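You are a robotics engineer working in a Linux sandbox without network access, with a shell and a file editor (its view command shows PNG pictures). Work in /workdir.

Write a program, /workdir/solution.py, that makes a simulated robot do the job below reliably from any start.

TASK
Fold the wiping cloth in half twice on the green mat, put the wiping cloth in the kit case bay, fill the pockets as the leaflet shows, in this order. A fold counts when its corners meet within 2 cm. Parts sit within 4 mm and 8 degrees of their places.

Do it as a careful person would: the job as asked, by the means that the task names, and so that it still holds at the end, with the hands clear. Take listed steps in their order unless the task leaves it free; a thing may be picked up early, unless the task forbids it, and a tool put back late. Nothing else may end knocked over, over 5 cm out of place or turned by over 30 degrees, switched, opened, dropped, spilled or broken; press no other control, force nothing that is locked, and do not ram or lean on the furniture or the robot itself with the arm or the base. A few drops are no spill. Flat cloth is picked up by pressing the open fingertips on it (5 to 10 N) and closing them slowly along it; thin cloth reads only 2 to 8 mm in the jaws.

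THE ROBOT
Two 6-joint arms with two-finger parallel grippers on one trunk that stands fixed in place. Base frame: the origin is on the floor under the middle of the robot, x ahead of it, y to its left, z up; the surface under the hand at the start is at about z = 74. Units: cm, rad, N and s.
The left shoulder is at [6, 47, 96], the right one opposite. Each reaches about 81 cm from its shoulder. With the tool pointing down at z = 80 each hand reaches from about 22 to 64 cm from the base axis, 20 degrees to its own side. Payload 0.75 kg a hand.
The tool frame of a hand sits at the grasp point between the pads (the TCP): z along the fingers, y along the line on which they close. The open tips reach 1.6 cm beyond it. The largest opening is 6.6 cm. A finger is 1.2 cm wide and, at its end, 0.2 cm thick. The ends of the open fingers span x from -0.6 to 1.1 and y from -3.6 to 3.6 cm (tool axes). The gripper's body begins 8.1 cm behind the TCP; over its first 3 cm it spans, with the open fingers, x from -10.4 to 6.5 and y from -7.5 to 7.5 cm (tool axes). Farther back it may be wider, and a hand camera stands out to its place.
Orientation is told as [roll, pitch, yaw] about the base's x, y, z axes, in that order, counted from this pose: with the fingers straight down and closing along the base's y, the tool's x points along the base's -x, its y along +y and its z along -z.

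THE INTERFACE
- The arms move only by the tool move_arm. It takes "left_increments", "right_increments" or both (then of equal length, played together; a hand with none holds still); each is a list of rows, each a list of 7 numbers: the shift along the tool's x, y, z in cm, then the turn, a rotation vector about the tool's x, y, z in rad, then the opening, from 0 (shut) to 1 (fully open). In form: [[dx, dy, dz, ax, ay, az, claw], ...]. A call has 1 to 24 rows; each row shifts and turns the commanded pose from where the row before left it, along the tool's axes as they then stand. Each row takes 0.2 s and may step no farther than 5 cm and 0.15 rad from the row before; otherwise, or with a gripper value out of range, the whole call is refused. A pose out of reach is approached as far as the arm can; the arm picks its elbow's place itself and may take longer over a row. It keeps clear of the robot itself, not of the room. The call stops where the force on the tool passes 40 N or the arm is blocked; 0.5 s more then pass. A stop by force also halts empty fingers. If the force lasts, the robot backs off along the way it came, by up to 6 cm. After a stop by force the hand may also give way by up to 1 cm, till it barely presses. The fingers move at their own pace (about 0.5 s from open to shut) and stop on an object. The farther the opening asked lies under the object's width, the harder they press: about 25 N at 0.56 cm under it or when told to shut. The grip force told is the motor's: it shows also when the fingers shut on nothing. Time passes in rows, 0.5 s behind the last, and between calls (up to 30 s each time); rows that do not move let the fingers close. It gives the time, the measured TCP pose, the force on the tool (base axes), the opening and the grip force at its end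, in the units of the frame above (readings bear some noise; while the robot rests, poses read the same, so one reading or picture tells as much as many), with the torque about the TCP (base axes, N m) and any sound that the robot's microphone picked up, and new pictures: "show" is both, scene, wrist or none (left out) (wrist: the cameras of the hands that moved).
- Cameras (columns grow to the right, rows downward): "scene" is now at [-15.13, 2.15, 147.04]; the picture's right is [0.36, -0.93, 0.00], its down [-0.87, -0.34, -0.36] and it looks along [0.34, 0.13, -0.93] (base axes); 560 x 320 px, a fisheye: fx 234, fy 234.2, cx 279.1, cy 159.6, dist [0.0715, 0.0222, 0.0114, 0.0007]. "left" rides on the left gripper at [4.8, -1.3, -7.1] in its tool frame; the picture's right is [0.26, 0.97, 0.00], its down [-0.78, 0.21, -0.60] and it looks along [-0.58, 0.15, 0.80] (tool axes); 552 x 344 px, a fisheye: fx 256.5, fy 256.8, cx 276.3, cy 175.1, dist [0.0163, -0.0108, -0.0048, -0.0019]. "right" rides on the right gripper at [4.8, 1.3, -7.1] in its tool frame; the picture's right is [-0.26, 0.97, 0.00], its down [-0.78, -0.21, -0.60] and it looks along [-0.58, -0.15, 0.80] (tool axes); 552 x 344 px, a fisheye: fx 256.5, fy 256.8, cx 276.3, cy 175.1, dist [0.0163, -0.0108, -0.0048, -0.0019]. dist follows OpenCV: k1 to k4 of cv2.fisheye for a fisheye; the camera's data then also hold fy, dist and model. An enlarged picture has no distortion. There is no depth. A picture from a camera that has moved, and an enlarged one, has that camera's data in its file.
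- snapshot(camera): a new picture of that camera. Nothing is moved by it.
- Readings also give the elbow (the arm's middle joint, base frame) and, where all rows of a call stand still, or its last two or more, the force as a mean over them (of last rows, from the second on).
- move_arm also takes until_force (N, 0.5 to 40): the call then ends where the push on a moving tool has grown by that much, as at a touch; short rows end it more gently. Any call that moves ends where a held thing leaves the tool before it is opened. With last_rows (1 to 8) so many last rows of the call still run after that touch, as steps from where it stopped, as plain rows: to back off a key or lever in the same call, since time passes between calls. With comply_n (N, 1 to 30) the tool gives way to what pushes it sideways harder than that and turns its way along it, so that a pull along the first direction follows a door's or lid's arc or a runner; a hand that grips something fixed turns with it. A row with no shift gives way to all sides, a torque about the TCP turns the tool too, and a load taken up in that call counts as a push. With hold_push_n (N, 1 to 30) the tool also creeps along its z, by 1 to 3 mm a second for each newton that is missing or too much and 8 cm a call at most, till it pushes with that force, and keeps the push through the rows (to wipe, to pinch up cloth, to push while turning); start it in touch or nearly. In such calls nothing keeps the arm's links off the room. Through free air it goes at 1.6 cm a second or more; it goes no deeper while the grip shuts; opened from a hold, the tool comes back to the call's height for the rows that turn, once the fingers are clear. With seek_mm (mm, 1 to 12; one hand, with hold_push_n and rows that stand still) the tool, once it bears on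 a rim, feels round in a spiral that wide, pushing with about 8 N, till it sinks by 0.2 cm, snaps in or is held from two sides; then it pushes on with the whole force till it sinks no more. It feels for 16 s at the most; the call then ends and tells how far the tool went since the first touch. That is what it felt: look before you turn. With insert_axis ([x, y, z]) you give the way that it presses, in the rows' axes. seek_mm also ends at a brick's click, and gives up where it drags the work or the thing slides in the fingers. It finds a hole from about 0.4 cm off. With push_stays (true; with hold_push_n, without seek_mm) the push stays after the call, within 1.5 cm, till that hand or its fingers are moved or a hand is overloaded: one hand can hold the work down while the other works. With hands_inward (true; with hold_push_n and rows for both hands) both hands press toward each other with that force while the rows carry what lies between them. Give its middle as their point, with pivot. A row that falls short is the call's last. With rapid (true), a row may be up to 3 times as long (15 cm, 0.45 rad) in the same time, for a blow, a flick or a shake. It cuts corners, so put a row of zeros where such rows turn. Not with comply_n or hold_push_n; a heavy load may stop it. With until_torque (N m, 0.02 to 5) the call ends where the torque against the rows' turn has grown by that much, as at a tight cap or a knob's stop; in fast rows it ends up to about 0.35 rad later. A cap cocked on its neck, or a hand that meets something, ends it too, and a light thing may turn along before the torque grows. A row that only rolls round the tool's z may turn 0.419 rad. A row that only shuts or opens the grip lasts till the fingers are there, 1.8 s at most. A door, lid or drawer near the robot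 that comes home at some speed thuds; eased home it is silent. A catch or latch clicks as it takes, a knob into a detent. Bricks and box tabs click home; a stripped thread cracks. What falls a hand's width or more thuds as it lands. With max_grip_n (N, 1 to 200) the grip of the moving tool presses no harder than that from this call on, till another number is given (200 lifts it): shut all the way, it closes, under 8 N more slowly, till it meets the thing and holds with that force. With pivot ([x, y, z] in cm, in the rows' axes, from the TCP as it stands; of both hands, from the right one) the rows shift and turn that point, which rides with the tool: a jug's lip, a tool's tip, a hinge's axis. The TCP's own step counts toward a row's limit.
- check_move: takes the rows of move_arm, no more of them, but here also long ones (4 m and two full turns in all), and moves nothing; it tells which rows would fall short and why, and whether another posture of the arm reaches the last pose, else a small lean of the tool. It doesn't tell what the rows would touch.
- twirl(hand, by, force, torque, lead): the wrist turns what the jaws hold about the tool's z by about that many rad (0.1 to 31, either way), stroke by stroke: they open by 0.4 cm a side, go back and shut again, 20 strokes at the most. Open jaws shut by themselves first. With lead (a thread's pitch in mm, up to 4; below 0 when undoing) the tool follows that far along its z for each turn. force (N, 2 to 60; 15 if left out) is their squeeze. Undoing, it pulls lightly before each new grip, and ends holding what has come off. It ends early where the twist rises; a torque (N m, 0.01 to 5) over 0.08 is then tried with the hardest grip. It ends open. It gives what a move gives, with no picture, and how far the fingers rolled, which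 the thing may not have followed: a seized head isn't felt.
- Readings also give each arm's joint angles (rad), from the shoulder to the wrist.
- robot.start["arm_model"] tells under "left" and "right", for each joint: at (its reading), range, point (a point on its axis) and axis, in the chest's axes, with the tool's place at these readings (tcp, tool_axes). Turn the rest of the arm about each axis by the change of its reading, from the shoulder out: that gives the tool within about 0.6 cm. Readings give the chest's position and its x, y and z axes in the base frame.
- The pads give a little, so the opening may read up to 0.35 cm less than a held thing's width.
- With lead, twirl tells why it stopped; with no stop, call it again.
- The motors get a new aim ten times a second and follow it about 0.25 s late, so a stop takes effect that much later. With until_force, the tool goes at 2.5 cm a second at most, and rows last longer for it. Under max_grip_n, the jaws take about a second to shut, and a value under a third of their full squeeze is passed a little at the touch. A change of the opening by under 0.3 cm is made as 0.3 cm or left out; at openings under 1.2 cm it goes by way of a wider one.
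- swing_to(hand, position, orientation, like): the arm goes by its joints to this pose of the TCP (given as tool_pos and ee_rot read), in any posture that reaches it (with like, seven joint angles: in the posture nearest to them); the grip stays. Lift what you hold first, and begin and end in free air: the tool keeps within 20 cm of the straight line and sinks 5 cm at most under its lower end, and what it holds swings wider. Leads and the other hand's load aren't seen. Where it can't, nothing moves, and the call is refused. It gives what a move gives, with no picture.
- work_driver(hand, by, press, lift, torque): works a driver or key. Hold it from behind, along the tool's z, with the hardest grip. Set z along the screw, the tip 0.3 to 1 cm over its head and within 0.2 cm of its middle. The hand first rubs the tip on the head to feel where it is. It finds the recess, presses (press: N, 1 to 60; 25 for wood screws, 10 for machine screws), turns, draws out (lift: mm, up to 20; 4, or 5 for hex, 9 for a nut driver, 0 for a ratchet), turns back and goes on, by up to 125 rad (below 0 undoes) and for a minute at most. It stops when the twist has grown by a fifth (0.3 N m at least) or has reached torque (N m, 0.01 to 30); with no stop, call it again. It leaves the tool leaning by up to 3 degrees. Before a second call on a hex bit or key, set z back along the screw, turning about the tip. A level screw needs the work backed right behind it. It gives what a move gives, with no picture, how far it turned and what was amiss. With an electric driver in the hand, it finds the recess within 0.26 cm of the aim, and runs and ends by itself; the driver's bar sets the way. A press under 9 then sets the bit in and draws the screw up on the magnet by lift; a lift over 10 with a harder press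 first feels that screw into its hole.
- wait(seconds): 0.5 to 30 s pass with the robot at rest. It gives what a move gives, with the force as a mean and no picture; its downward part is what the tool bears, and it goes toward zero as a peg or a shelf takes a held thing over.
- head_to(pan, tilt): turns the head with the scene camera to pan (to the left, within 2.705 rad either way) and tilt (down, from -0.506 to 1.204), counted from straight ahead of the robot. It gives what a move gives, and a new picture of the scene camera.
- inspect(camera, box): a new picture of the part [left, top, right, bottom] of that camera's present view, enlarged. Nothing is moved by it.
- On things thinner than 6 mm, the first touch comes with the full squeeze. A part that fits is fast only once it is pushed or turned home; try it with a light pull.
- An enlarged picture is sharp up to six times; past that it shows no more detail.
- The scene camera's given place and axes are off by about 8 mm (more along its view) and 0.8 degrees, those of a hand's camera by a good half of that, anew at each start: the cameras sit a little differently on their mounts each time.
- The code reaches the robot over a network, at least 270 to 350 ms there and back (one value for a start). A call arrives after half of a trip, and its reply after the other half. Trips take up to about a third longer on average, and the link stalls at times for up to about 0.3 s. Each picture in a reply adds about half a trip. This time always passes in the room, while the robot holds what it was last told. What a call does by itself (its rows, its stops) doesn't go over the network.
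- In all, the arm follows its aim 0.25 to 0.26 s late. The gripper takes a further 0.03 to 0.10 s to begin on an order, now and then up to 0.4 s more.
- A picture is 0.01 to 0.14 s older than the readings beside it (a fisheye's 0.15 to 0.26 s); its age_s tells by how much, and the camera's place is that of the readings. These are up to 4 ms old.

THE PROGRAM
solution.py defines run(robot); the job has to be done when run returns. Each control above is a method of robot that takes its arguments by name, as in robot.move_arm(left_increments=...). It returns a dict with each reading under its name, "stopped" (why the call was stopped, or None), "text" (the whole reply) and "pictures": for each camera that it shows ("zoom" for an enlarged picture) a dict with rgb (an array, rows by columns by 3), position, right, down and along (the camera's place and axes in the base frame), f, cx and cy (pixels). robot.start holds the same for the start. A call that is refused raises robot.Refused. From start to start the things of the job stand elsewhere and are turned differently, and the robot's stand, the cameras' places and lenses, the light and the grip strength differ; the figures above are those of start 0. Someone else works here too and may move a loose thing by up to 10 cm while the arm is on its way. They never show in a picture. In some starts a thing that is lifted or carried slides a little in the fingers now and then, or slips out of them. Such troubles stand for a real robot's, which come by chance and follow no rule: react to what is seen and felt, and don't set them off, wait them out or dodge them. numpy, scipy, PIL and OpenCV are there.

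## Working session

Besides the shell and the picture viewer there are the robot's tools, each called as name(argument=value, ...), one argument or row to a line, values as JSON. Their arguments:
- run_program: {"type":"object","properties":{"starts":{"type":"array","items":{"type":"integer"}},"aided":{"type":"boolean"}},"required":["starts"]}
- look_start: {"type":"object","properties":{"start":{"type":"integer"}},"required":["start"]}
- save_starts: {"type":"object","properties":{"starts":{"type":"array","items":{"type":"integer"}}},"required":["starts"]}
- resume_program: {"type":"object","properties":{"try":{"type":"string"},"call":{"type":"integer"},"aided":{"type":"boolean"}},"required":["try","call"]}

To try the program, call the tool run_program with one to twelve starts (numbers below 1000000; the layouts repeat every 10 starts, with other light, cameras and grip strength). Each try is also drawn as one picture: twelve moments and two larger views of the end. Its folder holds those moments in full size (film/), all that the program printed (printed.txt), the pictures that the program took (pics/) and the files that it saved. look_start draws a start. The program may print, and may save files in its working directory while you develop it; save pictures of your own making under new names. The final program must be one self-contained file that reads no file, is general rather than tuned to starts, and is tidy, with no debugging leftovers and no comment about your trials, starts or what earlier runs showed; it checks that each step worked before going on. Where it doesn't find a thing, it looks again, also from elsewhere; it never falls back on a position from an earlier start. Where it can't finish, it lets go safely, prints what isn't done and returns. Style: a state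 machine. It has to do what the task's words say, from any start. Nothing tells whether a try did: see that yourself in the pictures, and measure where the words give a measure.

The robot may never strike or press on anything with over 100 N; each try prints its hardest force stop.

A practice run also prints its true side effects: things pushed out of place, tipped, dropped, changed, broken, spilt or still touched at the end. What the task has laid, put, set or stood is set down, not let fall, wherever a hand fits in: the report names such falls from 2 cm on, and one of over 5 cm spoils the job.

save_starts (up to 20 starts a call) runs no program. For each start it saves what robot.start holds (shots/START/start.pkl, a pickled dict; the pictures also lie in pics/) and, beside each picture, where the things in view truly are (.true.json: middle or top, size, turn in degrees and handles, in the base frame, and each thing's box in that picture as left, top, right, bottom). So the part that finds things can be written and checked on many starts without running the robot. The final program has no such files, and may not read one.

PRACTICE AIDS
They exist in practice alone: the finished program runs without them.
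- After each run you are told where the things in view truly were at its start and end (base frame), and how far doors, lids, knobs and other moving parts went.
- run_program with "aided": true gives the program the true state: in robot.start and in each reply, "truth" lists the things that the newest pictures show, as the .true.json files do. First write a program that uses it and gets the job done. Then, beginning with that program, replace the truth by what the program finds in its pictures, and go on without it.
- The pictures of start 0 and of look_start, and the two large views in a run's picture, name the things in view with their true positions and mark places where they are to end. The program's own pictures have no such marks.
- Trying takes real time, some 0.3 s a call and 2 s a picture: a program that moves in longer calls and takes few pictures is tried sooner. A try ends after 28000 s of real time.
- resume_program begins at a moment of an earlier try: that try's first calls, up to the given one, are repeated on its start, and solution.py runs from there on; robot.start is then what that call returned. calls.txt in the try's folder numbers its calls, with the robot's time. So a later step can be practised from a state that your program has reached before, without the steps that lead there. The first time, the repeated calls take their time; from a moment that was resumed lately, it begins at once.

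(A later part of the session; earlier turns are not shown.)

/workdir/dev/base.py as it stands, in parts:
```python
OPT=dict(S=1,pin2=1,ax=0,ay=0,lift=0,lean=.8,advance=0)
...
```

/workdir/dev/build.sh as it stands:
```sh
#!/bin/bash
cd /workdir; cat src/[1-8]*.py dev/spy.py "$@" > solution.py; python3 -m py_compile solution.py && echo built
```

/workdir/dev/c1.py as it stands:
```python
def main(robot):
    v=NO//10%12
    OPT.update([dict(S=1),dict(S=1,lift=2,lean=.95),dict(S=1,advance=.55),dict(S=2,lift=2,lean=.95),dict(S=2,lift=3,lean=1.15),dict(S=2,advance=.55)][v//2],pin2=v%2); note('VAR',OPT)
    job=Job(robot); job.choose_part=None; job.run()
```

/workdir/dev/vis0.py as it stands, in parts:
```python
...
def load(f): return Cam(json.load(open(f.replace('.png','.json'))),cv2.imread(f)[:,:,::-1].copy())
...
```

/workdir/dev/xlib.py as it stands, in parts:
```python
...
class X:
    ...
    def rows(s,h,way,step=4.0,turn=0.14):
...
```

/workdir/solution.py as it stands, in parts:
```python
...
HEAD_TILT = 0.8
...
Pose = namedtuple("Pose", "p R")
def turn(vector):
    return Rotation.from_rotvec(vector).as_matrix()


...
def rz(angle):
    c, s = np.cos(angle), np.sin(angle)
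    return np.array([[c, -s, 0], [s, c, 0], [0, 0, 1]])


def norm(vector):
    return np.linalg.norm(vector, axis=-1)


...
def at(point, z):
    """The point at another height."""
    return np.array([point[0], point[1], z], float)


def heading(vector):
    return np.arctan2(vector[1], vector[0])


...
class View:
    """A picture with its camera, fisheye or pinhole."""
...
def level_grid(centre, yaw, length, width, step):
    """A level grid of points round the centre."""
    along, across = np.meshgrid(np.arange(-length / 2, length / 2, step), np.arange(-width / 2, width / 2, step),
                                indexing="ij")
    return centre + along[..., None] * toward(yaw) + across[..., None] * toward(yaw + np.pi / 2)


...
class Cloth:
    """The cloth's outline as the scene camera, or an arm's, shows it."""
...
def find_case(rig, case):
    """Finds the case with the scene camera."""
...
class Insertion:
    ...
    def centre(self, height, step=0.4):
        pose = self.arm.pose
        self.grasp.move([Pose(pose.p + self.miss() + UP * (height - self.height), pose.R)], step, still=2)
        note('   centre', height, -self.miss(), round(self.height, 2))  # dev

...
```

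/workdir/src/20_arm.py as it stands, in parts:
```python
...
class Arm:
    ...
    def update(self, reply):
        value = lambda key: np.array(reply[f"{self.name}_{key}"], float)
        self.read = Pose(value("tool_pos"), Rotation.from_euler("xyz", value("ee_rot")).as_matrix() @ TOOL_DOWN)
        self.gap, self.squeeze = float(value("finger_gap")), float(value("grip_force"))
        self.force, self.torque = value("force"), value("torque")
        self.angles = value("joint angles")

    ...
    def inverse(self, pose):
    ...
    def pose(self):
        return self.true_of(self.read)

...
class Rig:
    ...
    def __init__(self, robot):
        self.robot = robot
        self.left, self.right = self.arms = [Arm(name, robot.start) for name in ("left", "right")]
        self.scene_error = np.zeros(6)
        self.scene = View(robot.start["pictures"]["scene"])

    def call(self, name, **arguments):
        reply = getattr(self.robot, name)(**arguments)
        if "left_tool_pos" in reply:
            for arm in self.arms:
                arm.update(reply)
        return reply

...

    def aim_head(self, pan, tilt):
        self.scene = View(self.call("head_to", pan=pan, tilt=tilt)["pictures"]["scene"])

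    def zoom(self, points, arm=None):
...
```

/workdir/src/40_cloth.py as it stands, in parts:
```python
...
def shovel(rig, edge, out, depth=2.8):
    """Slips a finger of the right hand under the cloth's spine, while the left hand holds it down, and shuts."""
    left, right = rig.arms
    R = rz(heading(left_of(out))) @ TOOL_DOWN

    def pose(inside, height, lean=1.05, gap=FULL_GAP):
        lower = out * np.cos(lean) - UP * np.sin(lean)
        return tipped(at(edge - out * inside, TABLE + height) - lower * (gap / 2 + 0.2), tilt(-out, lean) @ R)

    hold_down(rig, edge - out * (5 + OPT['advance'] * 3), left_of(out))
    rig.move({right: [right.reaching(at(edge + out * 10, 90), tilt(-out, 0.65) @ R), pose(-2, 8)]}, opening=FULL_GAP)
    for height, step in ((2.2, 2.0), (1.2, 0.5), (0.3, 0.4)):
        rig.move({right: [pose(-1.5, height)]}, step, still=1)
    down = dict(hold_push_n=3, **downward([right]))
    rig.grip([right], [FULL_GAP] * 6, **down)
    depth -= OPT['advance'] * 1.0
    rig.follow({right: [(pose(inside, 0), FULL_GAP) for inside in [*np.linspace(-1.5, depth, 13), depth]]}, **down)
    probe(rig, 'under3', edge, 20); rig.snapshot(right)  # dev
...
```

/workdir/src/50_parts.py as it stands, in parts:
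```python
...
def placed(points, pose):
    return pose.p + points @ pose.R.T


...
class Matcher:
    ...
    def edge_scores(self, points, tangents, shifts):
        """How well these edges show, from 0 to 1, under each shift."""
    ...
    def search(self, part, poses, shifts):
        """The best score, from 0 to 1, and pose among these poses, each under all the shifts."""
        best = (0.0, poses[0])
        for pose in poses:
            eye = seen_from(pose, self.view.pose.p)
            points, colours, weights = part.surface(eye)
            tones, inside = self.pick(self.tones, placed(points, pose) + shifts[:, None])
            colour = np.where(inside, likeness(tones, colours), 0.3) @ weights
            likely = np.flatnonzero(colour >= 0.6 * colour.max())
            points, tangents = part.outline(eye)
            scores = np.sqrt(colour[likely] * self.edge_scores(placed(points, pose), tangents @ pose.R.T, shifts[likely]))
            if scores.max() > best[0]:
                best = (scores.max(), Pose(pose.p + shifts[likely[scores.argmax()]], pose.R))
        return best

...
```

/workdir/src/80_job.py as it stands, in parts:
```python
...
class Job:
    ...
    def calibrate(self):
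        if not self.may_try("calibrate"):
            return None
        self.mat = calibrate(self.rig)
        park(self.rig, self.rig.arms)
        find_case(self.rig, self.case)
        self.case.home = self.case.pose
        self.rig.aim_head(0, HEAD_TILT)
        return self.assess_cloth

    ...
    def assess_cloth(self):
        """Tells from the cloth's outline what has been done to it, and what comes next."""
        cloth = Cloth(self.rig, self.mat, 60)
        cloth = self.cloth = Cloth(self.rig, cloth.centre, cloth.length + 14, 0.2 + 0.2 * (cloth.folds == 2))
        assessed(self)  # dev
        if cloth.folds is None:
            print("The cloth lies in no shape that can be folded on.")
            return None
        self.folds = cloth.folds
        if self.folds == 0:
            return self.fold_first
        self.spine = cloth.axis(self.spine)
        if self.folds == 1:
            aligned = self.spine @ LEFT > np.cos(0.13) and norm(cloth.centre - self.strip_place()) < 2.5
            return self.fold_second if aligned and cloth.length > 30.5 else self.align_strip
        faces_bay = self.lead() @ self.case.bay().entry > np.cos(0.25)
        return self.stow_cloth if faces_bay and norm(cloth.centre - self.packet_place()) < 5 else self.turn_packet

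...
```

```bash
cd /workdir; python3 - <<'E'
p='src/20_arm.py'; s=open(p).read()
s=s.replace('''    def aim_head(self, pan, tilt):
        self.scene = View(self.call("head_to", pan=pan, tilt=tilt)["pictures"]["scene"])
''','''    def aim_head(self, pan):
        if pan != self.pan:
            self.scene, self.pan = View(self.call("head_to", pan=pan, tilt=HEAD_TILT)["pictures"]["scene"]), pan
''')
s=s.replace('''        self.scene = View(robot.start["pictures"]["scene"])
''','''        self.scene, self.pan = View(robot.start["pictures"]["scene"]), None
''')
open(p,'w').write(s)
import glob,re
for p in glob.glob('src/[3-8]*.py'):
    s=open(p).read(); s=s.replace(', HEAD_TILT)',')'); open(p,'w').write(s)
p='src/80_job.py'; s=open(p).read()
s=s.replace('''        self.case.home = self.case.pose
        self.rig.aim_head(0)
''','''        self.case.home = self.case.pose
''')
s=s.replace('''        find_case(self.rig, self.case)
        self.rig.aim_head(0)
''','''        find_case(self.rig, self.case)
''')
s=s.replace('''        cloth = Cloth(self.rig, self.mat, 60)
''','''        self.rig.aim_head(0)
        cloth = Cloth(self.rig, self.mat, 60)
''')
open(p,'w').write(s)
p='src/50_parts.py'; s=open(p).read()
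s=s.replace('''            scores = np.sqrt(colour[likely] * self.edge_scores(placed(points, pose), tangents @ pose.R.T, shifts[likely]))
''','''            edges = self.edge_scores(placed(points, pose), tangents @ pose.R.T, shifts[likely])
            scores = np.sqrt(colour[likely] * edges)
''')
open(p,'w').write(s)
E
cat > dev/dry.py <<'E'
"kinematic dry run of solution.py with a fake robot and a fake cloth"
import pickle,sys,os,json,glob,traceback,numpy as np
os.makedirs('/tmp/dry',exist_ok=True); os.chdir('/tmp/dry')
G={}; exec(open('/workdir/solution.py').read(),G); globals().update(G)
LIM=np.array([[-3.05,3.05],[-1.8,1.22],[.04,3.1],[-3.05,3.05],[-1.83,2.19],[-3.05,3.05]])
def margin(a,g):
    q=a.inverse(g); return min((q-LIM[:,0]).min(),(LIM[:,1]-q).min(),(q[4]-.2),(60.3-norm(g.p-g.R[:,2]*a.HAND-a.shoulder))/10)
def world(no):
    T={}
    for f in sorted(glob.glob(f'/workdir/shots/{no}/pics/*.true.json')):
        d=json.load(open(f)); T.update({t['name']:t for t in (d if isinstance(d,list) else d['things'])})
    return T
Rig0=Rig
def dry(no):
    st=pickle.load(open('/workdir/shots/%d/start.pkl'%(no%10),'rb'))
    class F:
        start=st; log=[]
        class Refused(Exception): pass
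    rig=Rig0(F()); rig.F=F; bad=[]
    def play(rows,**o):
        for a,rs in rows.items():
            p,R=a.read
            for s,w,g in rs:
                q0=a.inverse(Pose(p,R)); p,R=p+s,turn(w)@R; m=margin(a,Pose(p,R))
                who=[f.name for f in traceback.extract_stack()[-6:-1]]
                if m<.02 or norm(s)>4.9 or norm(w)>.149 or g>6.6 or abs(a.inverse(Pose(p,R))-q0).max()>1: bad.append((a.name,len(F.log),who[-4:],p.round(0).tolist(),a.inverse(Pose(p,R)).round(1).tolist(),round(norm(s),1),round(norm(w),2)))
            a.read=Pose(p,R); a.aim=R; a.opening=g; a.gap=max(g,.4)
        F.log.append(1); return True
    rig.play=play; rig.zoom=rig.snapshot=lambda *a:rig.right.whole; rig.aim_head=lambda *a:None; G['Rig']=lambda r:rig; G['note']=lambda *a:None; G['keep']=lambda *a,**k:None
    return rig,bad
def show(no,bad):
    seen=set()
    for b in bad:
        if (b[0],b[1]//4) not in seen: print(no,b); seen.add((b[0],b[1]//4))
E
cat > dev/k.py <<'E'
exec(open('/workdir/dev/dry.py').read())
Cloth0=Cloth; O=dict(OPT); F0={k:G[k] for k in('fold_by_hanging','slide_strip','fold_by_turning','twist','draw_into_bay')}
def fake(centre,l,w,yaw=0):
    c=Cloth0.__new__(Cloth0); c.points=level_grid(at(centre,0),yaw,l,w,.2).reshape(-1,3); c.centre=at(centre,0); c.length,c.width,c.yaw,c.area=max(l,w),min(l,w),yaw,l*w; return c
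for no in range(10):
  T=world(no)
  for v in map(int,sys.argv[1:]):
    rig,bad=dry(no); G['NO']=no+10*v; G['OPT'].update(O); G['TRUTH'].update(T); C=np.array(T['wiping cloth']['own_corners'])
    S={'c':fake(C.mean(0),32.3,32.3,heading(C[2]-C[1]))}
    G['calibrate']=lambda r:at(T['green mat']['top'],74); G['Cloth']=lambda *a,**k:S['c']; G['find_mouth']=lambda r,e,a:(e,2.)
    def fc(rig,K): K.pose=Pose(at(T['kit case']['centre'],74),rz(np.radians(T['kit case']['yaw'])))
    G['find_case']=fc
    def wrapf(k,f):
        def g(rig,*a): F0[k](rig,*a); S['c']=f(*a)
        G[k]=g
    wrapf('fold_by_hanging',lambda c,y:fake([40.8,y],16,32)); wrapf('slide_strip',lambda c,s,g:fake(g,32,16))
    def ft(rig,c):
        F0['fold_by_turning'].__globals__['Cloth']=lambda r,p,span,**k:c if span==40 else fake([55-.4*c.centre[1]-8,c.centre[1]],16,16)
        F0['fold_by_turning'](rig,c); G['Cloth']=lambda *a,**k:S['c']; S['c']=fake([55-.4*c.centre[1]-8,c.centre[1]],16,16)
    G['fold_by_turning']=ft
    wrapf('twist',lambda c,g,a:fake(g,16,16,a)); wrapf('draw_into_bay',lambda c,b:fake(b.centre,16,16,heading(b.entry)))
    try: G['main'](rig.F())
    except Exception: print(no,v,traceback.format_exc()[-400:])
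    show(G['NO'],bad)
E
sed -i 's/job.choose_part=None; job.run()/job.choose_part=None; job.run() if 1 else 0/' dev/c1.py; dev/build.sh dev/base.py dev/c1.py; python3 dev/k.py 0 2 8 2>&1 | grep -v "^Not done: seat the air" | cut -c1-230 | head -50
```

```text
built
stow_cloth: the left hand cannot reach [46.  2. 74.]
stow_cloth: the left hand cannot reach [46.  2. 74.]
stow_cloth: the left hand cannot reach [46.  2. 74.]
stow_cloth: the left hand cannot reach [46.  2. 74.]
Not done: put the cloth in the bay; seat the air duster can; seat the swab tube; seat the solvent bottle; seat the grease stick; seat the wipes box; seat the ferrule cleaner; seat the eye loupe; seat the dust cap pot
stow_cloth: the left hand cannot reach [46.  2. 74.]
stow_cloth: the left hand cannot reach [46.  2. 74.]
stow_cloth: the left hand cannot reach [46.  2. 74.]
stow_cloth: the left hand cannot reach [46.  2. 74.]
Not done: put the cloth in the bay; seat the air duster can; seat the swab tube; seat the solvent bottle; seat the grease stick; seat the wipes box; seat the ferrule cleaner; seat the eye loupe; seat the dust cap pot
stow_cloth: the left hand cannot reach [46.  1. 74.]
stow_cloth: the left hand cannot reach [46.  1. 74.]
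stow_cloth: the left hand cannot reach [46.  1. 74.]
stow_cloth: the left hand cannot reach [46.  1. 74.]
Not done: put the cloth in the bay; seat the air duster can; seat the swab tube; seat the solvent bottle; seat the grease stick; seat the wipes box; seat the ferrule cleaner; seat the eye loupe; seat the dust cap pot
```

```bash
cd /workdir; sed -i "s/hold_down(rig, edge - out \* (5 + OPT\['advance'\] \* 3), left_of(out))/hold_down(rig, edge - out * (5 + OPT['advance'] * 3), AHEAD)/" src/40_cloth.py; dev/build.sh dev/base.py dev/c1.py; python3 dev/k.py 0 3 8 11 2>&1 | grep -v "^Not done: seat the air" | cut -c1-230 | head -50
```

```text
built
```

run_program(
  starts=[4,15,23,36,47,58,69,70,81,92,101,110],
  aided=true,
)

```text
start 4: the program ran to its end; ended at 326 s after 166 calls; force stops 0; side effects: none; picture: runs/046_start4/film.png
truly, at the start (base frame, cm): wiping cloth middle [47.5, 5.6, 74.1], its own corners [[28.6, 19.7, 74.1], [33.4, -12.2, 74.1], [65.4, -8.0, 74.4], [60.6, 23.9, 74.1]], 100% lying open; green mat top [43.5, 5.0, 74.0], turned -90.0 degrees; kit case bay top [45.4, -33.8, 74.4], turned 98.0 degrees; kit case middle [39.5, -34.6, 76.0], turned 98.0 degrees; air duster can middle [30.9, 41.7, 78.8], turned 116.0 degrees; swab tube middle [68.8, 23.4, 78.2], turned -51.0 degrees; solvent bottle middle [59.4, 37.6, 78.2], turned 132.0 degrees; grease stick middle [23.5, 36.2, 77.7], turned 58.0 degrees; wipes box middle [29.0, 33.7, 76.9], turned -107.0 degrees; ferrule cleaner middle [35.6, 28.7, 78.0], turned -95.0 degrees; eye loupe middle [44.8, 30.7, 76.5], turned 34.0 degrees; dust cap pot middle [52.9, 41.4, 76.5], turned 78.0 degrees
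truly, at the end (base frame, cm): wiping cloth middle [45.8, -36.9, 75.0], its own corners [[36.7, -31.3, 74.5], [38.5, -31.1, 75.2], [36.5, -30.3, 74.9], [37.2, -30.3, 74.5]], 27% lying open; green mat top [43.5, 5.0, 74.0], turned -90.0 degrees; kit case bay top [45.4, -33.8, 74.4], turned 98.0 degrees; kit case middle [39.5, -34.6, 76.0], turned 98.0 degrees; air duster can middle [30.9, 41.7, 78.8], turned 116.0 degrees; swab tube middle [68.8, 23.4, 78.2], turned -51.0 degrees; solvent bottle middle [59.4, 37.6, 78.2], turned 132.0 degrees; grease stick middle [23.5, 36.2, 77.7], turned 58.0 degrees; wipes box middle [29.0, 33.7, 76.9], turned -107.0 degrees; ferrule cleaner middle [35.6, 28.7, 78.0], turned -95.0 degrees; eye loupe middle [44.8, 30.7, 76.5], turned 34.0 degrees; dust cap pot middle [52.9, 41.4, 76.5], turned 78.0 degrees; black coax jumper middle [29.1, -54.0, 74.3]; black coax plug middle [37.7, -56.4, 74.7], turned 85.0 degrees; black coax plug middle [37.7, -51.6, 74.7], turned 86.0 degrees; yellow coax plug middle [45.3, -56.4, 74.7], turned -91.0 degrees
Not done: seat the air duster can; seat the swab tube; seat the solvent bottle; seat the grease stick; seat the wipes box; seat the ferrule cleaner; seat the eye loupe; seat the dust cap pot

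start 15: the program ran to its end; ended at 455 s after 235 calls; force stops 0; side effects: none; picture: runs/046_start15/film.png
truly, at the start (base frame, cm): wiping cloth middle [51.0, 3.8, 74.1], its own corners [[34.1, 20.3, 74.1], [34.7, -12.0, 74.1], [67.0, -12.1, 74.1], [66.5, 20.2, 74.1]], 100% lying open; green mat top [48.5, 0.0, 74.0], turned -90.0 degrees; kit case bay top [45.5, -30.7, 74.4], turned -175.0 degrees; kit case middle [46.0, -36.6, 76.0], turned -175.0 degrees; air duster can middle [63.5, 35.5, 78.8], turned 47.0 degrees; swab tube middle [46.2, 27.2, 78.2], turned -122.0 degrees; solvent bottle middle [68.9, 28.1, 78.2], turned 156.0 degrees; grease stick middle [70.5, 36.6, 77.7], turned -84.0 degrees; wipes box middle [50.7, 36.4, 76.9], turned 174.0 degrees; ferrule cleaner middle [32.8, 40.3, 78.0], turned -67.0 degrees; eye loupe middle [73.7, 21.3, 76.5], turned -116.0 degrees; dust cap pot middle [35.2, 29.7, 76.5], turned 148.0 degrees
truly, at the end (base frame, cm): wiping cloth middle [44.9, -35.5, 75.4], its own corners [[36.2, -29.8, 74.5], [37.3, -28.9, 75.0], [35.5, -29.6, 74.7], [37.0, -28.9, 74.5]], 25% lying open; green mat top [48.5, 0.0, 74.0], turned -90.0 degrees; kit case bay top [45.0, -32.4, 74.4], turned -175.0 degrees; kit case middle [45.5, -38.2, 76.0], turned -175.0 degrees; air duster can middle [63.5, 35.5, 78.8], turned 47.0 degrees; swab tube middle [46.2, 27.2, 78.2], turned -122.0 degrees; solvent bottle middle [68.9, 28.1, 78.2], turned 156.0 degrees; grease stick middle [70.5, 36.6, 77.7], turned -84.0 degrees; wipes box middle [50.7, 36.4, 76.9], turned 174.0 degrees; ferrule cleaner middle [32.7, 40.2, 78.0], turned -67.0 degrees; eye loupe middle [73.7, 21.3, 76.5], turned -116.0 degrees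; dust cap pot middle [35.4, 30.0, 76.5], turned 145.0 degrees; black coax plug middle [42.7, -56.6, 74.7], turned 86.0 degrees; black coax jumper middle [34.1, -59.0, 74.3]; yellow coax plug middle [50.3, -56.6, 74.7], turned -93.0 degrees; black coax plug middle [42.7, -61.4, 74.7], turned 85.0 degrees
check_bay: the cloth does not lie in the bay
stow_cloth: the left hand cannot reach [ 46. -39.  74.]
stow_cloth: the left hand cannot reach [ 46. -39.  74.]
stow_cloth: the left hand cannot reach [ 46. -39.  74.]
Not done: put the cloth in the bay; seat the air duster can; seat the swab tube; seat the solvent bottle; seat the grease stick; seat the wipes box; seat the ferrule cleaner; seat the eye loupe; seat the dust cap pot

start 23: the program ran to its end; ended at 429 s after 236 calls; force stops 0; side effects: none; picture: runs/046_start23/film.png
truly, at the start (base frame, cm): wiping cloth middle [39.8, 6.1, 74.1], its own corners [[24.3, 23.9, 74.1], [22.4, -8.4, 74.1], [54.5, -10.9, 74.1], [56.5, 21.3, 74.1]], 100% lying open; green mat top [43.5, 5.0, 74.0], turned -90.0 degrees; kit case bay top [40.2, -36.2, 74.4], turned -89.0 degrees; kit case middle [46.1, -36.2, 76.0], turned -89.0 degrees; air duster can middle [51.9, 37.9, 78.8], turned -20.0 degrees; swab tube middle [30.0, 34.2, 78.2], turned 108.0 degrees; solvent bottle middle [65.4, 30.3, 78.2], turned 106.0 degrees; grease stick middle [59.5, 32.1, 77.7], turned -95.0 degrees; wipes box middle [35.9, 50.6, 76.9], turned -119.0 degrees; ferrule cleaner middle [23.8, 36.1, 78.0], turned 35.0 degrees; eye loupe middle [42.4, 40.3, 76.5], turned 45.0 degrees; dust cap pot middle [68.0, 43.3, 76.5], turned 7.0 degrees
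truly, at the end (base frame, cm): wiping cloth middle [40.1, -38.9, 75.0], its own corners [[32.3, -30.8, 74.5], [33.7, -30.9, 74.9], [34.4, -31.3, 74.8], [33.3, -31.3, 74.7]], 26% lying open; green mat top [43.5, 5.0, 74.0], turned -90.0 degrees; kit case bay top [40.1, -36.3, 74.4], turned -89.0 degrees; kit case middle [46.0, -36.2, 76.0], turned -89.0 degrees; air duster can middle [51.9, 37.9, 78.8], turned -20.0 degrees; swab tube middle [30.0, 34.2, 78.2], turned 108.0 degrees; solvent bottle middle [65.4, 30.3, 78.2], turned 106.0 degrees; grease stick middle [59.5, 32.1, 77.7], turned -95.0 degrees; wipes box middle [35.9, 50.6, 76.9], turned -119.0 degrees; ferrule cleaner middle [23.8, 36.1, 78.0], turned 35.0 degrees; eye loupe middle [42.4, 40.3, 76.5], turned 45.0 degrees; dust cap pot middle [68.0, 43.3, 76.5], turned 7.0 degrees; black coax jumper middle [29.1, -54.0, 74.3]; black coax plug middle [37.7, -56.4, 74.7], turned 85.0 degrees; black coax plug middle [37.7, -51.6, 74.7], turned 86.0 degrees; yellow coax plug middle [45.3, -56.4, 74.7], turned -91.0 degrees
fold_second: the cloth's lower layer does not lift
stow_cloth: the right hand does not hold all four layers
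Not done: seat the air duster can; seat the swab tube; seat the solvent bottle; seat the grease stick; seat the wipes box; seat the ferrule cleaner; seat the eye loupe; seat the dust cap pot

start 36: the program ran to its end; ended at 335 s after 178 calls; force stops 0; side effects: none; picture: runs/046_start36/film.png
truly, at the start (base frame, cm): wiping cloth middle [43.2, 8.7, 74.1], its own corners [[24.7, 23.4, 74.1], [28.5, -8.7, 74.1], [60.6, -5.5, 74.1], [56.8, 26.6, 74.1]], 100% lying open; green mat top [43.5, 5.0, 74.0], turned -90.0 degrees; kit case bay top [38.0, -32.7, 74.4], turned -91.0 degrees; kit case middle [43.9, -32.9, 76.0], turned -91.0 degrees; air duster can middle [29.5, 54.3, 78.8], turned -9.0 degrees; swab tube middle [46.2, 38.1, 78.2], turned -157.0 degrees; solvent bottle middle [63.3, 42.7, 78.2], turned -18.0 degrees; grease stick middle [50.5, 29.3, 77.7], turned -138.0 degrees; wipes box middle [54.2, 36.0, 76.9], turned -44.0 degrees; ferrule cleaner middle [27.6, 42.9, 78.0], turned -79.0 degrees; eye loupe middle [36.3, 33.0, 76.5], turned 168.0 degrees; dust cap pot middle [27.9, 32.9, 76.5], turned 120.0 degrees
truly, at the end (base frame, cm): wiping cloth middle [38.5, -33.2, 75.1], its own corners [[37.0, -20.4, 74.7], [31.7, -27.1, 74.9], [30.0, -26.8, 74.6], [36.9, -21.5, 74.7]], 30% lying open; green mat top [43.5, 5.0, 74.0], turned -90.0 degrees; kit case bay top [38.0, -32.7, 74.4], turned -91.0 degrees; kit case middle [43.9, -32.9, 76.0], turned -91.0 degrees; air duster can middle [29.5, 54.3, 78.8], turned -9.0 degrees; swab tube middle [46.2, 38.1, 78.2], turned -157.0 degrees; solvent bottle middle [63.3, 42.7, 78.2], turned -18.0 degrees; grease stick middle [50.5, 29.3, 77.7], turned -138.0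 degrees; wipes box middle [54.2, 36.0, 76.9], turned -44.0 degrees; ferrule cleaner middle [27.6, 42.9, 78.0], turned -79.0 degrees; eye loupe middle [36.3, 33.0, 76.5], turned 168.0 degrees; dust cap pot middle [27.9, 32.9, 76.5], turned 120.0 degrees; black coax jumper middle [29.1, -54.0, 74.3]; black coax plug middle [37.7, -56.4, 74.7], turned 85.0 degrees; black coax plug middle [37.7, -51.6, 74.7], turned 86.0 degrees; yellow coax plug middle [45.3, -56.4, 74.7], turned -91.0 degrees
Not done: seat the air duster can; seat the swab tube; seat the solvent bottle; seat the grease stick; seat the wipes box; seat the ferrule cleaner; seat the eye loupe; seat the dust cap pot

start 47: the program ran to its end; ended at 327 s after 168 calls; force stops 0; side effects: none; picture: runs/046_start47/film.png
truly, at the start (base frame, cm): wiping cloth middle [43.6, 4.9, 74.1], its own corners [[25.6, 20.3, 74.1], [28.3, -11.9, 74.1], [60.5, -9.9, 74.1], [57.9, 22.3, 74.1]], 100% lying open; green mat top [43.5, 5.0, 74.0], turned -90.0 degrees; kit case bay top [32.6, -28.9, 74.4], turned -83.0 degrees; kit case middle [38.4, -28.1, 76.0], turned -83.0 degrees; air duster can middle [67.7, 31.7, 78.8], turned 178.0 degrees; swab tube middle [55.0, 39.2, 78.2], turned 94.0 degrees; solvent bottle middle [62.0, 41.6, 78.2], turned -97.0 degrees; grease stick middle [45.6, 43.5, 77.7], turned -135.0 degrees; wipes box middle [23.9, 32.2, 76.9], turned 119.0 degrees; ferrule cleaner middle [22.7, 38.9, 78.0], turned 66.0 degrees; eye loupe middle [36.2, 40.8, 76.5], turned 111.0 degrees; dust cap pot middle [40.4, 29.4, 76.5], turned 153.0 degrees; leaflet middle [71.1, -24.4, 87.3], turned -90.0 degrees
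truly, at the end (base frame, cm): wiping cloth middle [33.0, -31.9, 75.0], its own corners [[25.6, -26.6, 74.5], [23.2, -25.3, 74.6], [22.3, -26.0, 75.7], [26.7, -26.2, 74.7]], 29% lying open; green mat top [43.5, 5.0, 74.0], turned -90.0 degrees; kit case bay top [32.6, -28.9, 74.4], turned -83.0 degrees; kit case middle [38.4, -28.1, 76.0], turned -83.0 degrees; air duster can middle [67.7, 31.7, 78.8], turned 178.0 degrees; swab tube middle [55.0, 39.2, 78.2], turned 94.0 degrees; solvent bottle middle [62.0, 41.6, 78.2], turned -97.0 degrees; grease stick middle [45.6, 43.5, 77.7], turned -135.0 degrees; wipes box middle [23.9, 32.2, 76.9], turned 119.0 degrees; ferrule cleaner middle [22.7, 38.9, 78.0], turned 66.0 degrees; eye loupe middle [36.2, 40.8, 76.5], turned 111.0 degrees; dust cap pot middle [40.4, 29.4, 76.5], turned 153.0 degrees; black coax jumper middle [29.1, -54.0, 74.3]; black coax plug middle [37.7, -56.4, 74.7], turned 85.0 degrees; black coax plug middle [37.7, -51.6, 74.7], turned 86.0 degrees; yellow coax plug middle [45.3, -56.4, 74.7], turned -91.0 degrees
Not done: seat the air duster can; seat the swab tube; seat the solvent bottle; seat the grease stick; seat the wipes box; seat the ferrule cleaner; seat the eye loupe; seat the dust cap pot

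start 58: the program ran to its end; ended at 281 s after 150 calls; force stops 1, the hardest at 40 N; side effects: none; picture: runs/046_start58/film.png
truly, at the start (base frame, cm): wiping cloth middle [48.6, -0.1, 74.1], its own corners [[30.6, 15.4, 74.1], [33.3, -16.9, 74.1], [65.5, -14.9, 74.1], [62.9, 17.3, 74.1]], 100% lying open; green mat top [48.5, 0.0, 74.0], turned -90.0 degrees; kit case bay top [41.8, -32.9, 74.4], turned -96.0 degrees; kit case middle [47.6, -33.5, 76.0], turned -96.0 degrees; air duster can middle [44.8, 29.6, 78.8], turned 157.0 degrees; swab tube middle [57.2, 37.9, 78.2], turned 38.0 degrees; solvent bottle middle [71.9, 23.9, 78.2], turned -29.0 degrees; grease stick middle [65.0, 27.1, 77.7], turned -102.0 degrees; wipes box middle [45.1, 46.9, 76.9], turned 16.0 degrees; ferrule cleaner middle [29.2, 33.0, 78.0], turned -178.0 degrees; eye loupe middle [36.5, 38.9, 76.5], turned -155.0 degrees; dust cap pot middle [29.9, 27.2, 76.5], turned 41.0 degrees
truly, at the end (base frame, cm): wiping cloth middle [49.0, 3.4, 74.7], its own corners [[53.9, -4.3, 74.1], [54.0, -6.6, 74.1], [52.4, -7.6, 74.4], [53.1, -4.4, 74.2]], 28% lying open; green mat top [48.5, 0.0, 74.0], turned -90.0 degrees; kit case bay top [41.8, -32.9, 74.4], turned -96.0 degrees; kit case middle [47.6, -33.5, 76.0], turned -96.0 degrees; air duster can middle [44.8, 29.6, 78.8], turned 157.0 degrees; swab tube middle [57.2, 37.9, 78.2], turned 38.0 degrees; solvent bottle middle [71.9, 23.9, 78.2], turned -29.0 degrees; grease stick middle [65.0, 27.1, 77.7], turned -102.0 degrees; wipes box middle [45.1, 46.9, 76.9], turned 16.0 degrees; ferrule cleaner middle [29.2, 33.0, 78.0], turned -178.0 degrees; eye loupe middle [36.5, 38.9, 76.5], turned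 -155.0 degrees; dust cap pot middle [29.9, 27.2, 76.5], turned 41.0 degrees; black coax plug middle [42.7, -56.6, 74.7], turned 86.0 degrees; black coax jumper middle [34.1, -59.0, 74.3]; yellow coax plug middle [50.3, -56.6, 74.7], turned -93.0 degrees; black coax plug middle [42.7, -61.4, 74.7], turned 85.0 degrees
fold_second: stopped in row 8 (right hand): the force on the tool passed its limit at 40 N (the readings are from after the stop); the commanded pose is now the measured one
The cloth lies in no shape that can be folded on.
Not done: fold the cloth twice; put the cloth in the bay; seat the air duster can; seat the swab tube; seat the solvent bottle; seat the grease stick; seat the wipes box; seat the ferrule cleaner; seat the eye loupe; seat the dust cap pot

start 69: the program ran to its end; ended at 306 s after 168 calls; force stops 0; side effects: none; picture: runs/046_start69/film.png
truly, at the start (base frame, cm): wiping cloth middle [44.6, -0.9, 74.1], its own corners [[30.2, 17.8, 74.1], [26.3, -14.3, 74.1], [58.3, -18.8, 74.1], [62.2, 13.3, 74.1]], 100% lying open; green mat top [48.5, 0.0, 74.0], turned -90.0 degrees; kit case bay top [42.6, -38.0, 74.4], turned -76.0 degrees; kit case middle [48.4, -36.5, 76.0], turned -76.0 degrees; air duster can middle [40.0, 27.9, 78.8], turned 179.0 degrees; swab tube middle [34.0, 39.7, 78.2], turned -139.0 degrees; solvent bottle middle [31.2, 33.3, 78.2], turned 16.0 degrees; grease stick middle [50.8, 37.9, 77.7], turned -91.0 degrees; wipes box middle [58.6, 46.1, 76.9], turned -178.0 degrees; ferrule cleaner middle [54.2, 30.2, 78.0], turned -49.0 degrees; eye loupe middle [75.5, 21.2, 76.5], turned -29.0 degrees; dust cap pot middle [40.5, 35.8, 76.5], turned -48.0 degrees
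truly, at the end (base frame, cm): wiping cloth middle [42.5, -40.5, 75.0], its own corners [[48.6, -30.6, 74.5], [47.3, -32.4, 75.1], [47.2, -30.7, 74.9], [48.6, -31.2, 74.7]], 27% lying open; green mat top [48.5, 0.0, 74.0], turned -90.0 degrees; kit case bay top [42.6, -38.0, 74.4], turned -76.0 degrees; kit case middle [48.3, -36.6, 76.0], turned -76.0 degrees; air duster can middle [40.0, 27.9, 78.8], turned 179.0 degrees; swab tube middle [34.0, 39.7, 78.2], turned -139.0 degrees; solvent bottle middle [31.2, 33.3, 78.2], turned 16.0 degrees; grease stick middle [50.8, 37.9, 77.7], turned -91.0 degrees; wipes box middle [58.6, 46.1, 76.9], turned -178.0 degrees; ferrule cleaner middle [54.2, 30.2, 78.0], turned -49.0 degrees; eye loupe middle [75.5, 21.2, 76.5], turned -29.0 degrees; dust cap pot middle [40.5, 35.8, 76.5], turned -48.0 degrees; black coax jumper middle [34.1, -59.0, 74.3]; black coax plug middle [42.7, -61.4, 74.7], turned 85.0 degrees; black coax plug middle [42.7, -56.6, 74.7], turned 86.0 degrees; yellow coax plug middle [50.3, -61.4, 74.7], turned -91.0 degrees
Not done: seat the air duster can; seat the swab tube; seat the solvent bottle; seat the grease stick; seat the wipes box; seat the ferrule cleaner; seat the eye loupe; seat the dust cap pot

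start 70: the program ran to its end; ended at 385 s after 212 calls; force stops 0; side effects: none; picture: runs/046_start70/film.png
truly, at the start (base frame, cm): wiping cloth middle [48.6, 9.9, 74.1], its own corners [[30.6, 25.3, 74.1], [33.3, -6.9, 74.1], [65.5, -4.9, 74.1], [62.9, 27.3, 74.1]], 100% lying open; green mat top [48.5, 10.0, 74.0], turned -90.0 degrees; kit case bay top [52.5, -25.8, 74.4], turned 86.0 degrees; kit case middle [46.6, -25.3, 76.0], turned 86.0 degrees; air duster can middle [72.6, 31.2, 78.8], turned -16.0 degrees; swab tube middle [32.3, 37.9, 78.2], turned -21.0 degrees; solvent bottle middle [58.7, 54.7, 78.2], turned -72.0 degrees; grease stick middle [49.1, 57.6, 77.7], turned 135.0 degrees; wipes box middle [37.7, 56.0, 76.9], turned -66.0 degrees; ferrule cleaner middle [59.5, 42.1, 78.0], turned 2.0 degrees; eye loupe middle [31.7, 58.3, 76.5], turned 137.0 degrees; dust cap pot middle [51.2, 33.6, 76.5], turned 147.0 degrees; leaflet middle [77.6, -9.1, 87.3], turned -85.0 degrees
truly, at the end (base frame, cm): wiping cloth middle [52.8, -28.2, 75.0], its own corners [[60.4, -24.7, 74.5], [62.6, -20.6, 74.7], [62.9, -18.7, 74.9], [60.0, -25.8, 74.6]], 33% lying open; green mat top [48.5, 10.0, 74.0], turned -90.0 degrees; kit case bay top [52.5, -25.8, 74.4], turned 86.0 degrees; kit case middle [46.6, -25.3, 76.0], turned 86.0 degrees; air duster can middle [72.6, 31.2, 78.8], turned -16.0 degrees; swab tube middle [32.3, 37.9, 78.2], turned -21.0 degrees; solvent bottle middle [58.7, 54.7, 78.2], turned -72.0 degrees; grease stick middle [49.1, 57.6, 77.7], turned 135.0 degrees; wipes box middle [37.7, 56.0, 76.9], turned -66.0 degrees; ferrule cleaner middle [59.5, 42.1, 78.0], turned 2.0 degrees; eye loupe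 middle [31.7, 58.3, 76.5], turned 137.0 degrees; dust cap pot middle [51.2, 33.6, 76.5], turned 147.0 degrees; black coax jumper middle [34.1, -49.0, 74.3]; black coax plug middle [42.7, -51.4, 74.7], turned 85.0 degrees; aerial board middle [40.0, -75.0, 76.1], turned -90.0 degrees; black coax plug middle [42.7, -46.6, 74.7], turned 86.0 degrees
fold_second: the cloth's lower layer does not lift
Not done: seat the air duster can; seat the swab tube; seat the solvent bottle; seat the grease stick; seat the wipes box; seat the ferrule cleaner; seat the eye loupe; seat the dust cap pot

start 81: the program ran to its end; ended at 321 s after 169 calls; force stops 0; side effects: none; picture: runs/046_start81/film.png
truly, at the start (base frame, cm): wiping cloth middle [48.6, -0.1, 74.1], its own corners [[30.6, 15.3, 74.1], [33.2, -16.9, 74.1], [65.5, -14.9, 74.1], [62.9, 17.3, 74.1]], 100% lying open; green mat top [48.5, 0.0, 74.0], turned -90.0 degrees; kit case bay top [41.4, -34.6, 74.4], turned -110.0 degrees; kit case middle [46.9, -36.6, 76.0], turned -110.0 degrees; air duster can middle [58.2, 45.7, 78.8], turned 67.0 degrees; swab tube middle [27.6, 26.1, 78.2], turned 11.0 degrees; solvent bottle middle [38.5, 38.1, 78.2], turned -166.0 degrees; grease stick middle [49.1, 36.4, 77.7], turned -159.0 degrees; wipes box middle [48.0, 29.0, 76.9], turned 17.0 degrees; ferrule cleaner middle [68.4, 27.1, 78.0], turned -70.0 degrees; eye loupe middle [55.3, 38.1, 76.5], turned -148.0 degrees; dust cap pot middle [63.0, 27.1, 76.5], turned -57.0 degrees
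truly, at the end (base frame, cm): wiping cloth middle [39.8, -37.0, 74.9], its own corners [[49.5, -32.5, 74.5], [49.1, -31.9, 75.0], [49.3, -30.2, 74.5], [49.3, -33.3, 74.7]], 29% lying open; green mat top [48.5, 0.0, 74.0], turned -90.0 degrees; kit case bay top [41.4, -34.6, 74.4], turned -110.0 degrees; kit case middle [46.9, -36.6, 76.0], turned -110.0 degrees; air duster can middle [58.2, 45.7, 78.8], turned 67.0 degrees; swab tube middle [27.6, 26.1, 78.2], turned 11.0 degrees; solvent bottle middle [38.5, 38.1, 78.2], turned -166.0 degrees; grease stick middle [49.1, 36.4, 77.7], turned -159.0 degrees; wipes box middle [48.0, 29.0, 76.9], turned 17.0 degrees; ferrule cleaner middle [68.4, 27.1, 78.0], turned -70.0 degrees; eye loupe middle [55.3, 38.1, 76.5], turned -148.0 degrees; dust cap pot middle [63.0, 27.1, 76.5], turned -57.0 degrees; black coax jumper middle [34.1, -59.0, 74.3]; black coax plug middle [42.7, -61.4, 74.7], turned 85.0 degrees; black coax plug middle [42.7, -56.6, 74.7], turned 86.0 degrees; yellow coax plug middle [50.3, -61.4, 74.7], turned -91.0 degrees
Not done: seat the air duster can; seat the swab tube; seat the solvent bottle; seat the grease stick; seat the wipes box; seat the ferrule cleaner; seat the eye loupe; seat the dust cap pot

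start 92: the program ran to its end; ended at 462 s after 241 calls; force stops 0; side effects: none; picture: runs/046_start92/film.png
truly, at the start (base frame, cm): wiping cloth middle [46.5, 2.5, 74.1], its own corners [[28.0, 17.2, 74.1], [31.8, -14.9, 74.1], [63.9, -11.7, 74.1], [60.1, 20.4, 74.1]], 100% lying open; green mat top [48.5, 0.0, 74.0], turned -90.0 degrees; kit case bay top [45.9, -32.8, 74.4], turned -87.0 degrees; kit case middle [51.8, -32.4, 76.0], turned -87.0 degrees; air duster can middle [33.8, 42.9, 78.8], turned 108.0 degrees; swab tube middle [44.9, 26.8, 78.2], turned 20.0 degrees; solvent bottle middle [50.8, 31.5, 78.2], turned 27.0 degrees; grease stick middle [67.7, 42.3, 77.7], turned 81.0 degrees; wipes box middle [47.7, 41.3, 76.9], turned -134.0 degrees; ferrule cleaner middle [68.7, 27.5, 78.0], turned 110.0 degrees; eye loupe middle [54.2, 44.1, 76.5], turned -32.0 degrees; dust cap pot middle [31.2, 31.9, 76.5], turned -146.0 degrees
truly, at the end (base frame, cm): wiping cloth middle [44.7, -34.7, 75.0], its own corners [[53.1, -27.9, 74.5], [51.6, -27.3, 74.9], [51.9, -25.9, 74.6], [53.3, -28.6, 74.6]], 28% lying open; green mat top [48.5, 0.0, 74.0], turned -90.0 degrees; kit case bay top [45.9, -32.8, 74.4], turned -87.0 degrees; kit case middle [51.8, -32.4, 76.0], turned -87.0 degrees; air duster can middle [33.8, 42.9, 78.8], turned 108.0 degrees; swab tube middle [44.9, 26.8, 78.2], turned 20.0 degrees; solvent bottle middle [50.8, 31.5, 78.2], turned 27.0 degrees; grease stick middle [67.7, 42.3, 77.7], turned 81.0 degrees; wipes box middle [47.7, 41.3, 76.9], turned -134.0 degrees; ferrule cleaner middle [68.7, 27.5, 78.0], turned 110.0 degrees; eye loupe middle [54.2, 44.1, 76.5], turned -32.0 degrees; dust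 cap pot middle [31.2, 31.9, 76.5], turned -146.0 degrees; black coax jumper middle [34.1, -59.0, 74.3]; black coax plug middle [42.7, -61.4, 74.7], turned 85.0 degrees; black coax plug middle [42.7, -56.6, 74.7], turned 86.0 degrees; yellow coax plug middle [50.3, -61.4, 74.7], turned -91.0 degrees
fold_second: the cloth's lower layer does not lift
stow_cloth: the right hand does not hold all four layers
Not done: seat the air duster can; seat the swab tube; seat the solvent bottle; seat the grease stick; seat the wipes box; seat the ferrule cleaner; seat the eye loupe; seat the dust cap pot

start 101: the program ran to its end; ended at 308 s after 165 calls; force stops 0; side effects: none; picture: runs/046_start101/film.png
truly, at the start (base frame, cm): wiping cloth middle [48.6, -0.1, 74.1], its own corners [[30.6, 15.3, 74.1], [33.2, -16.9, 74.1], [65.5, -14.9, 74.1], [62.9, 17.3, 74.1]], 100% lying open; green mat top [48.5, 0.0, 74.0], turned -90.0 degrees; kit case bay top [41.4, -34.6, 74.4], turned -110.0 degrees; kit case middle [46.9, -36.6, 76.0], turned -110.0 degrees; air duster can middle [58.2, 45.7, 78.8], turned 67.0 degrees; swab tube middle [27.6, 26.1, 78.2], turned 11.0 degrees; solvent bottle middle [38.5, 38.1, 78.2], turned -166.0 degrees; grease stick middle [49.1, 36.4, 77.7], turned -159.0 degrees; wipes box middle [48.0, 29.0, 76.9], turned 17.0 degrees; ferrule cleaner middle [68.4, 27.1, 78.0], turned -70.0 degrees; eye loupe middle [55.3, 38.1, 76.5], turned -148.0 degrees; dust cap pot middle [63.0, 27.1, 76.5], turned -57.0 degrees
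truly, at the end (base frame, cm): wiping cloth middle [40.1, -38.0, 75.0], its own corners [[50.5, -34.2, 74.5], [49.9, -35.1, 75.1], [50.7, -33.9, 74.9], [50.2, -34.6, 74.7]], 27% lying open; green mat top [48.5, 0.0, 74.0], turned -90.0 degrees; kit case bay top [41.4, -34.6, 74.4], turned -110.0 degrees; kit case middle [46.9, -36.6, 76.0], turned -110.0 degrees; air duster can middle [58.2, 45.7, 78.8], turned 67.0 degrees; swab tube middle [27.6, 26.1, 78.2], turned 11.0 degrees; solvent bottle middle [38.5, 38.1, 78.2], turned -166.0 degrees; grease stick middle [49.1, 36.4, 77.7], turned -159.0 degrees; wipes box middle [48.0, 29.0, 76.9], turned 17.0 degrees; ferrule cleaner middle [68.4, 27.1, 78.0], turned -70.0 degrees; eye loupe middle [55.3, 38.1, 76.5], turned -148.0 degrees; dust cap pot middle [63.0, 27.1, 76.5], turned -57.0 degrees; black coax jumper middle [34.1, -59.0, 74.3]; black coax plug middle [42.7, -61.4, 74.7], turned 85.0 degrees; black coax plug middle [42.7, -56.6, 74.7], turned 86.0 degrees; yellow coax plug middle [50.3, -61.4, 74.7], turned -91.0 degrees
Not done: seat the air duster can; seat the swab tube; seat the solvent bottle; seat the grease stick; seat the wipes box; seat the ferrule cleaner; seat the eye loupe; seat the dust cap pot

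start 110: the program ran to its end; ended at 317 s after 171 calls; force stops 0; side effects: none; picture: runs/046_start110/film.png
truly, at the start (base frame, cm): wiping cloth middle [48.6, 9.9, 74.1], its own corners [[30.6, 25.4, 74.1], [33.3, -6.9, 74.1], [65.5, -4.9, 74.1], [62.9, 27.3, 74.1]], 100% lying open; green mat top [48.5, 10.0, 74.0], turned -90.0 degrees; kit case bay top [52.5, -25.7, 74.4], turned 86.0 degrees; kit case middle [46.6, -25.3, 76.0], turned 86.0 degrees; air duster can middle [72.6, 31.2, 78.8], turned -16.0 degrees; swab tube middle [32.3, 37.9, 78.2], turned -21.0 degrees; solvent bottle middle [58.7, 54.8, 78.2], turned -72.0 degrees; grease stick middle [49.1, 57.6, 77.7], turned 135.0 degrees; wipes box middle [37.7, 56.0, 76.9], turned -66.0 degrees; ferrule cleaner middle [59.5, 42.1, 78.0], turned 2.0 degrees; eye loupe middle [31.7, 58.3, 76.5], turned 137.0 degrees; dust cap pot middle [51.2, 33.6, 76.5], turned 147.0 degrees; leaflet middle [77.6, -9.1, 87.3], turned -85.0 degrees
truly, at the end (base frame, cm): wiping cloth middle [43.6, 12.5, 74.2], its own corners [[60.6, 5.3, 74.1], [29.1, 4.7, 74.1], [28.3, 4.3, 74.2], [59.6, 5.1, 74.3]], 52% lying open; green mat top [48.5, 10.0, 74.0], turned -90.0 degrees; kit case bay top [52.5, -25.8, 74.4], turned 86.0 degrees; kit case middle [46.6, -25.3, 76.0], turned 86.0 degrees; air duster can middle [72.6, 31.2, 78.8], turned -16.0 degrees; swab tube middle [32.3, 37.9, 78.2], turned -21.0 degrees; solvent bottle middle [58.7, 54.8, 78.2], turned -72.0 degrees; grease stick middle [49.1, 57.6, 77.7], turned 135.0 degrees; wipes box middle [37.7, 56.0, 76.9], turned -66.0 degrees; ferrule cleaner middle [59.5, 42.1, 78.0], turned 2.0 degrees; eye loupe middle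 [31.7, 58.3, 76.5], turned 137.0 degrees; dust cap pot middle [51.2, 33.6, 76.5], turned 147.0 degrees; black coax plug middle [42.7, -46.6, 74.7], turned 86.0 degrees; black coax jumper middle [34.1, -49.0, 74.3]; black coax plug middle [42.7, -51.4, 74.7], turned 85.0 degrees; yellow coax plug middle [50.3, -46.6, 74.7], turned -93.0 degrees
fold_second: the cloth's lower layer does not lift
fold_second: the cloth's lower layer does not lift
fold_second: the cloth's lower layer does not lift
fold_second: the cloth's lower layer does not lift
Not done: fold the cloth twice; put the cloth in the bay; seat the air duster can; seat the swab tube; seat the solvent bottle; seat the grease stick; seat the wipes box; seat the ferrule cleaner; seat the eye loupe; seat the dust cap pot
```

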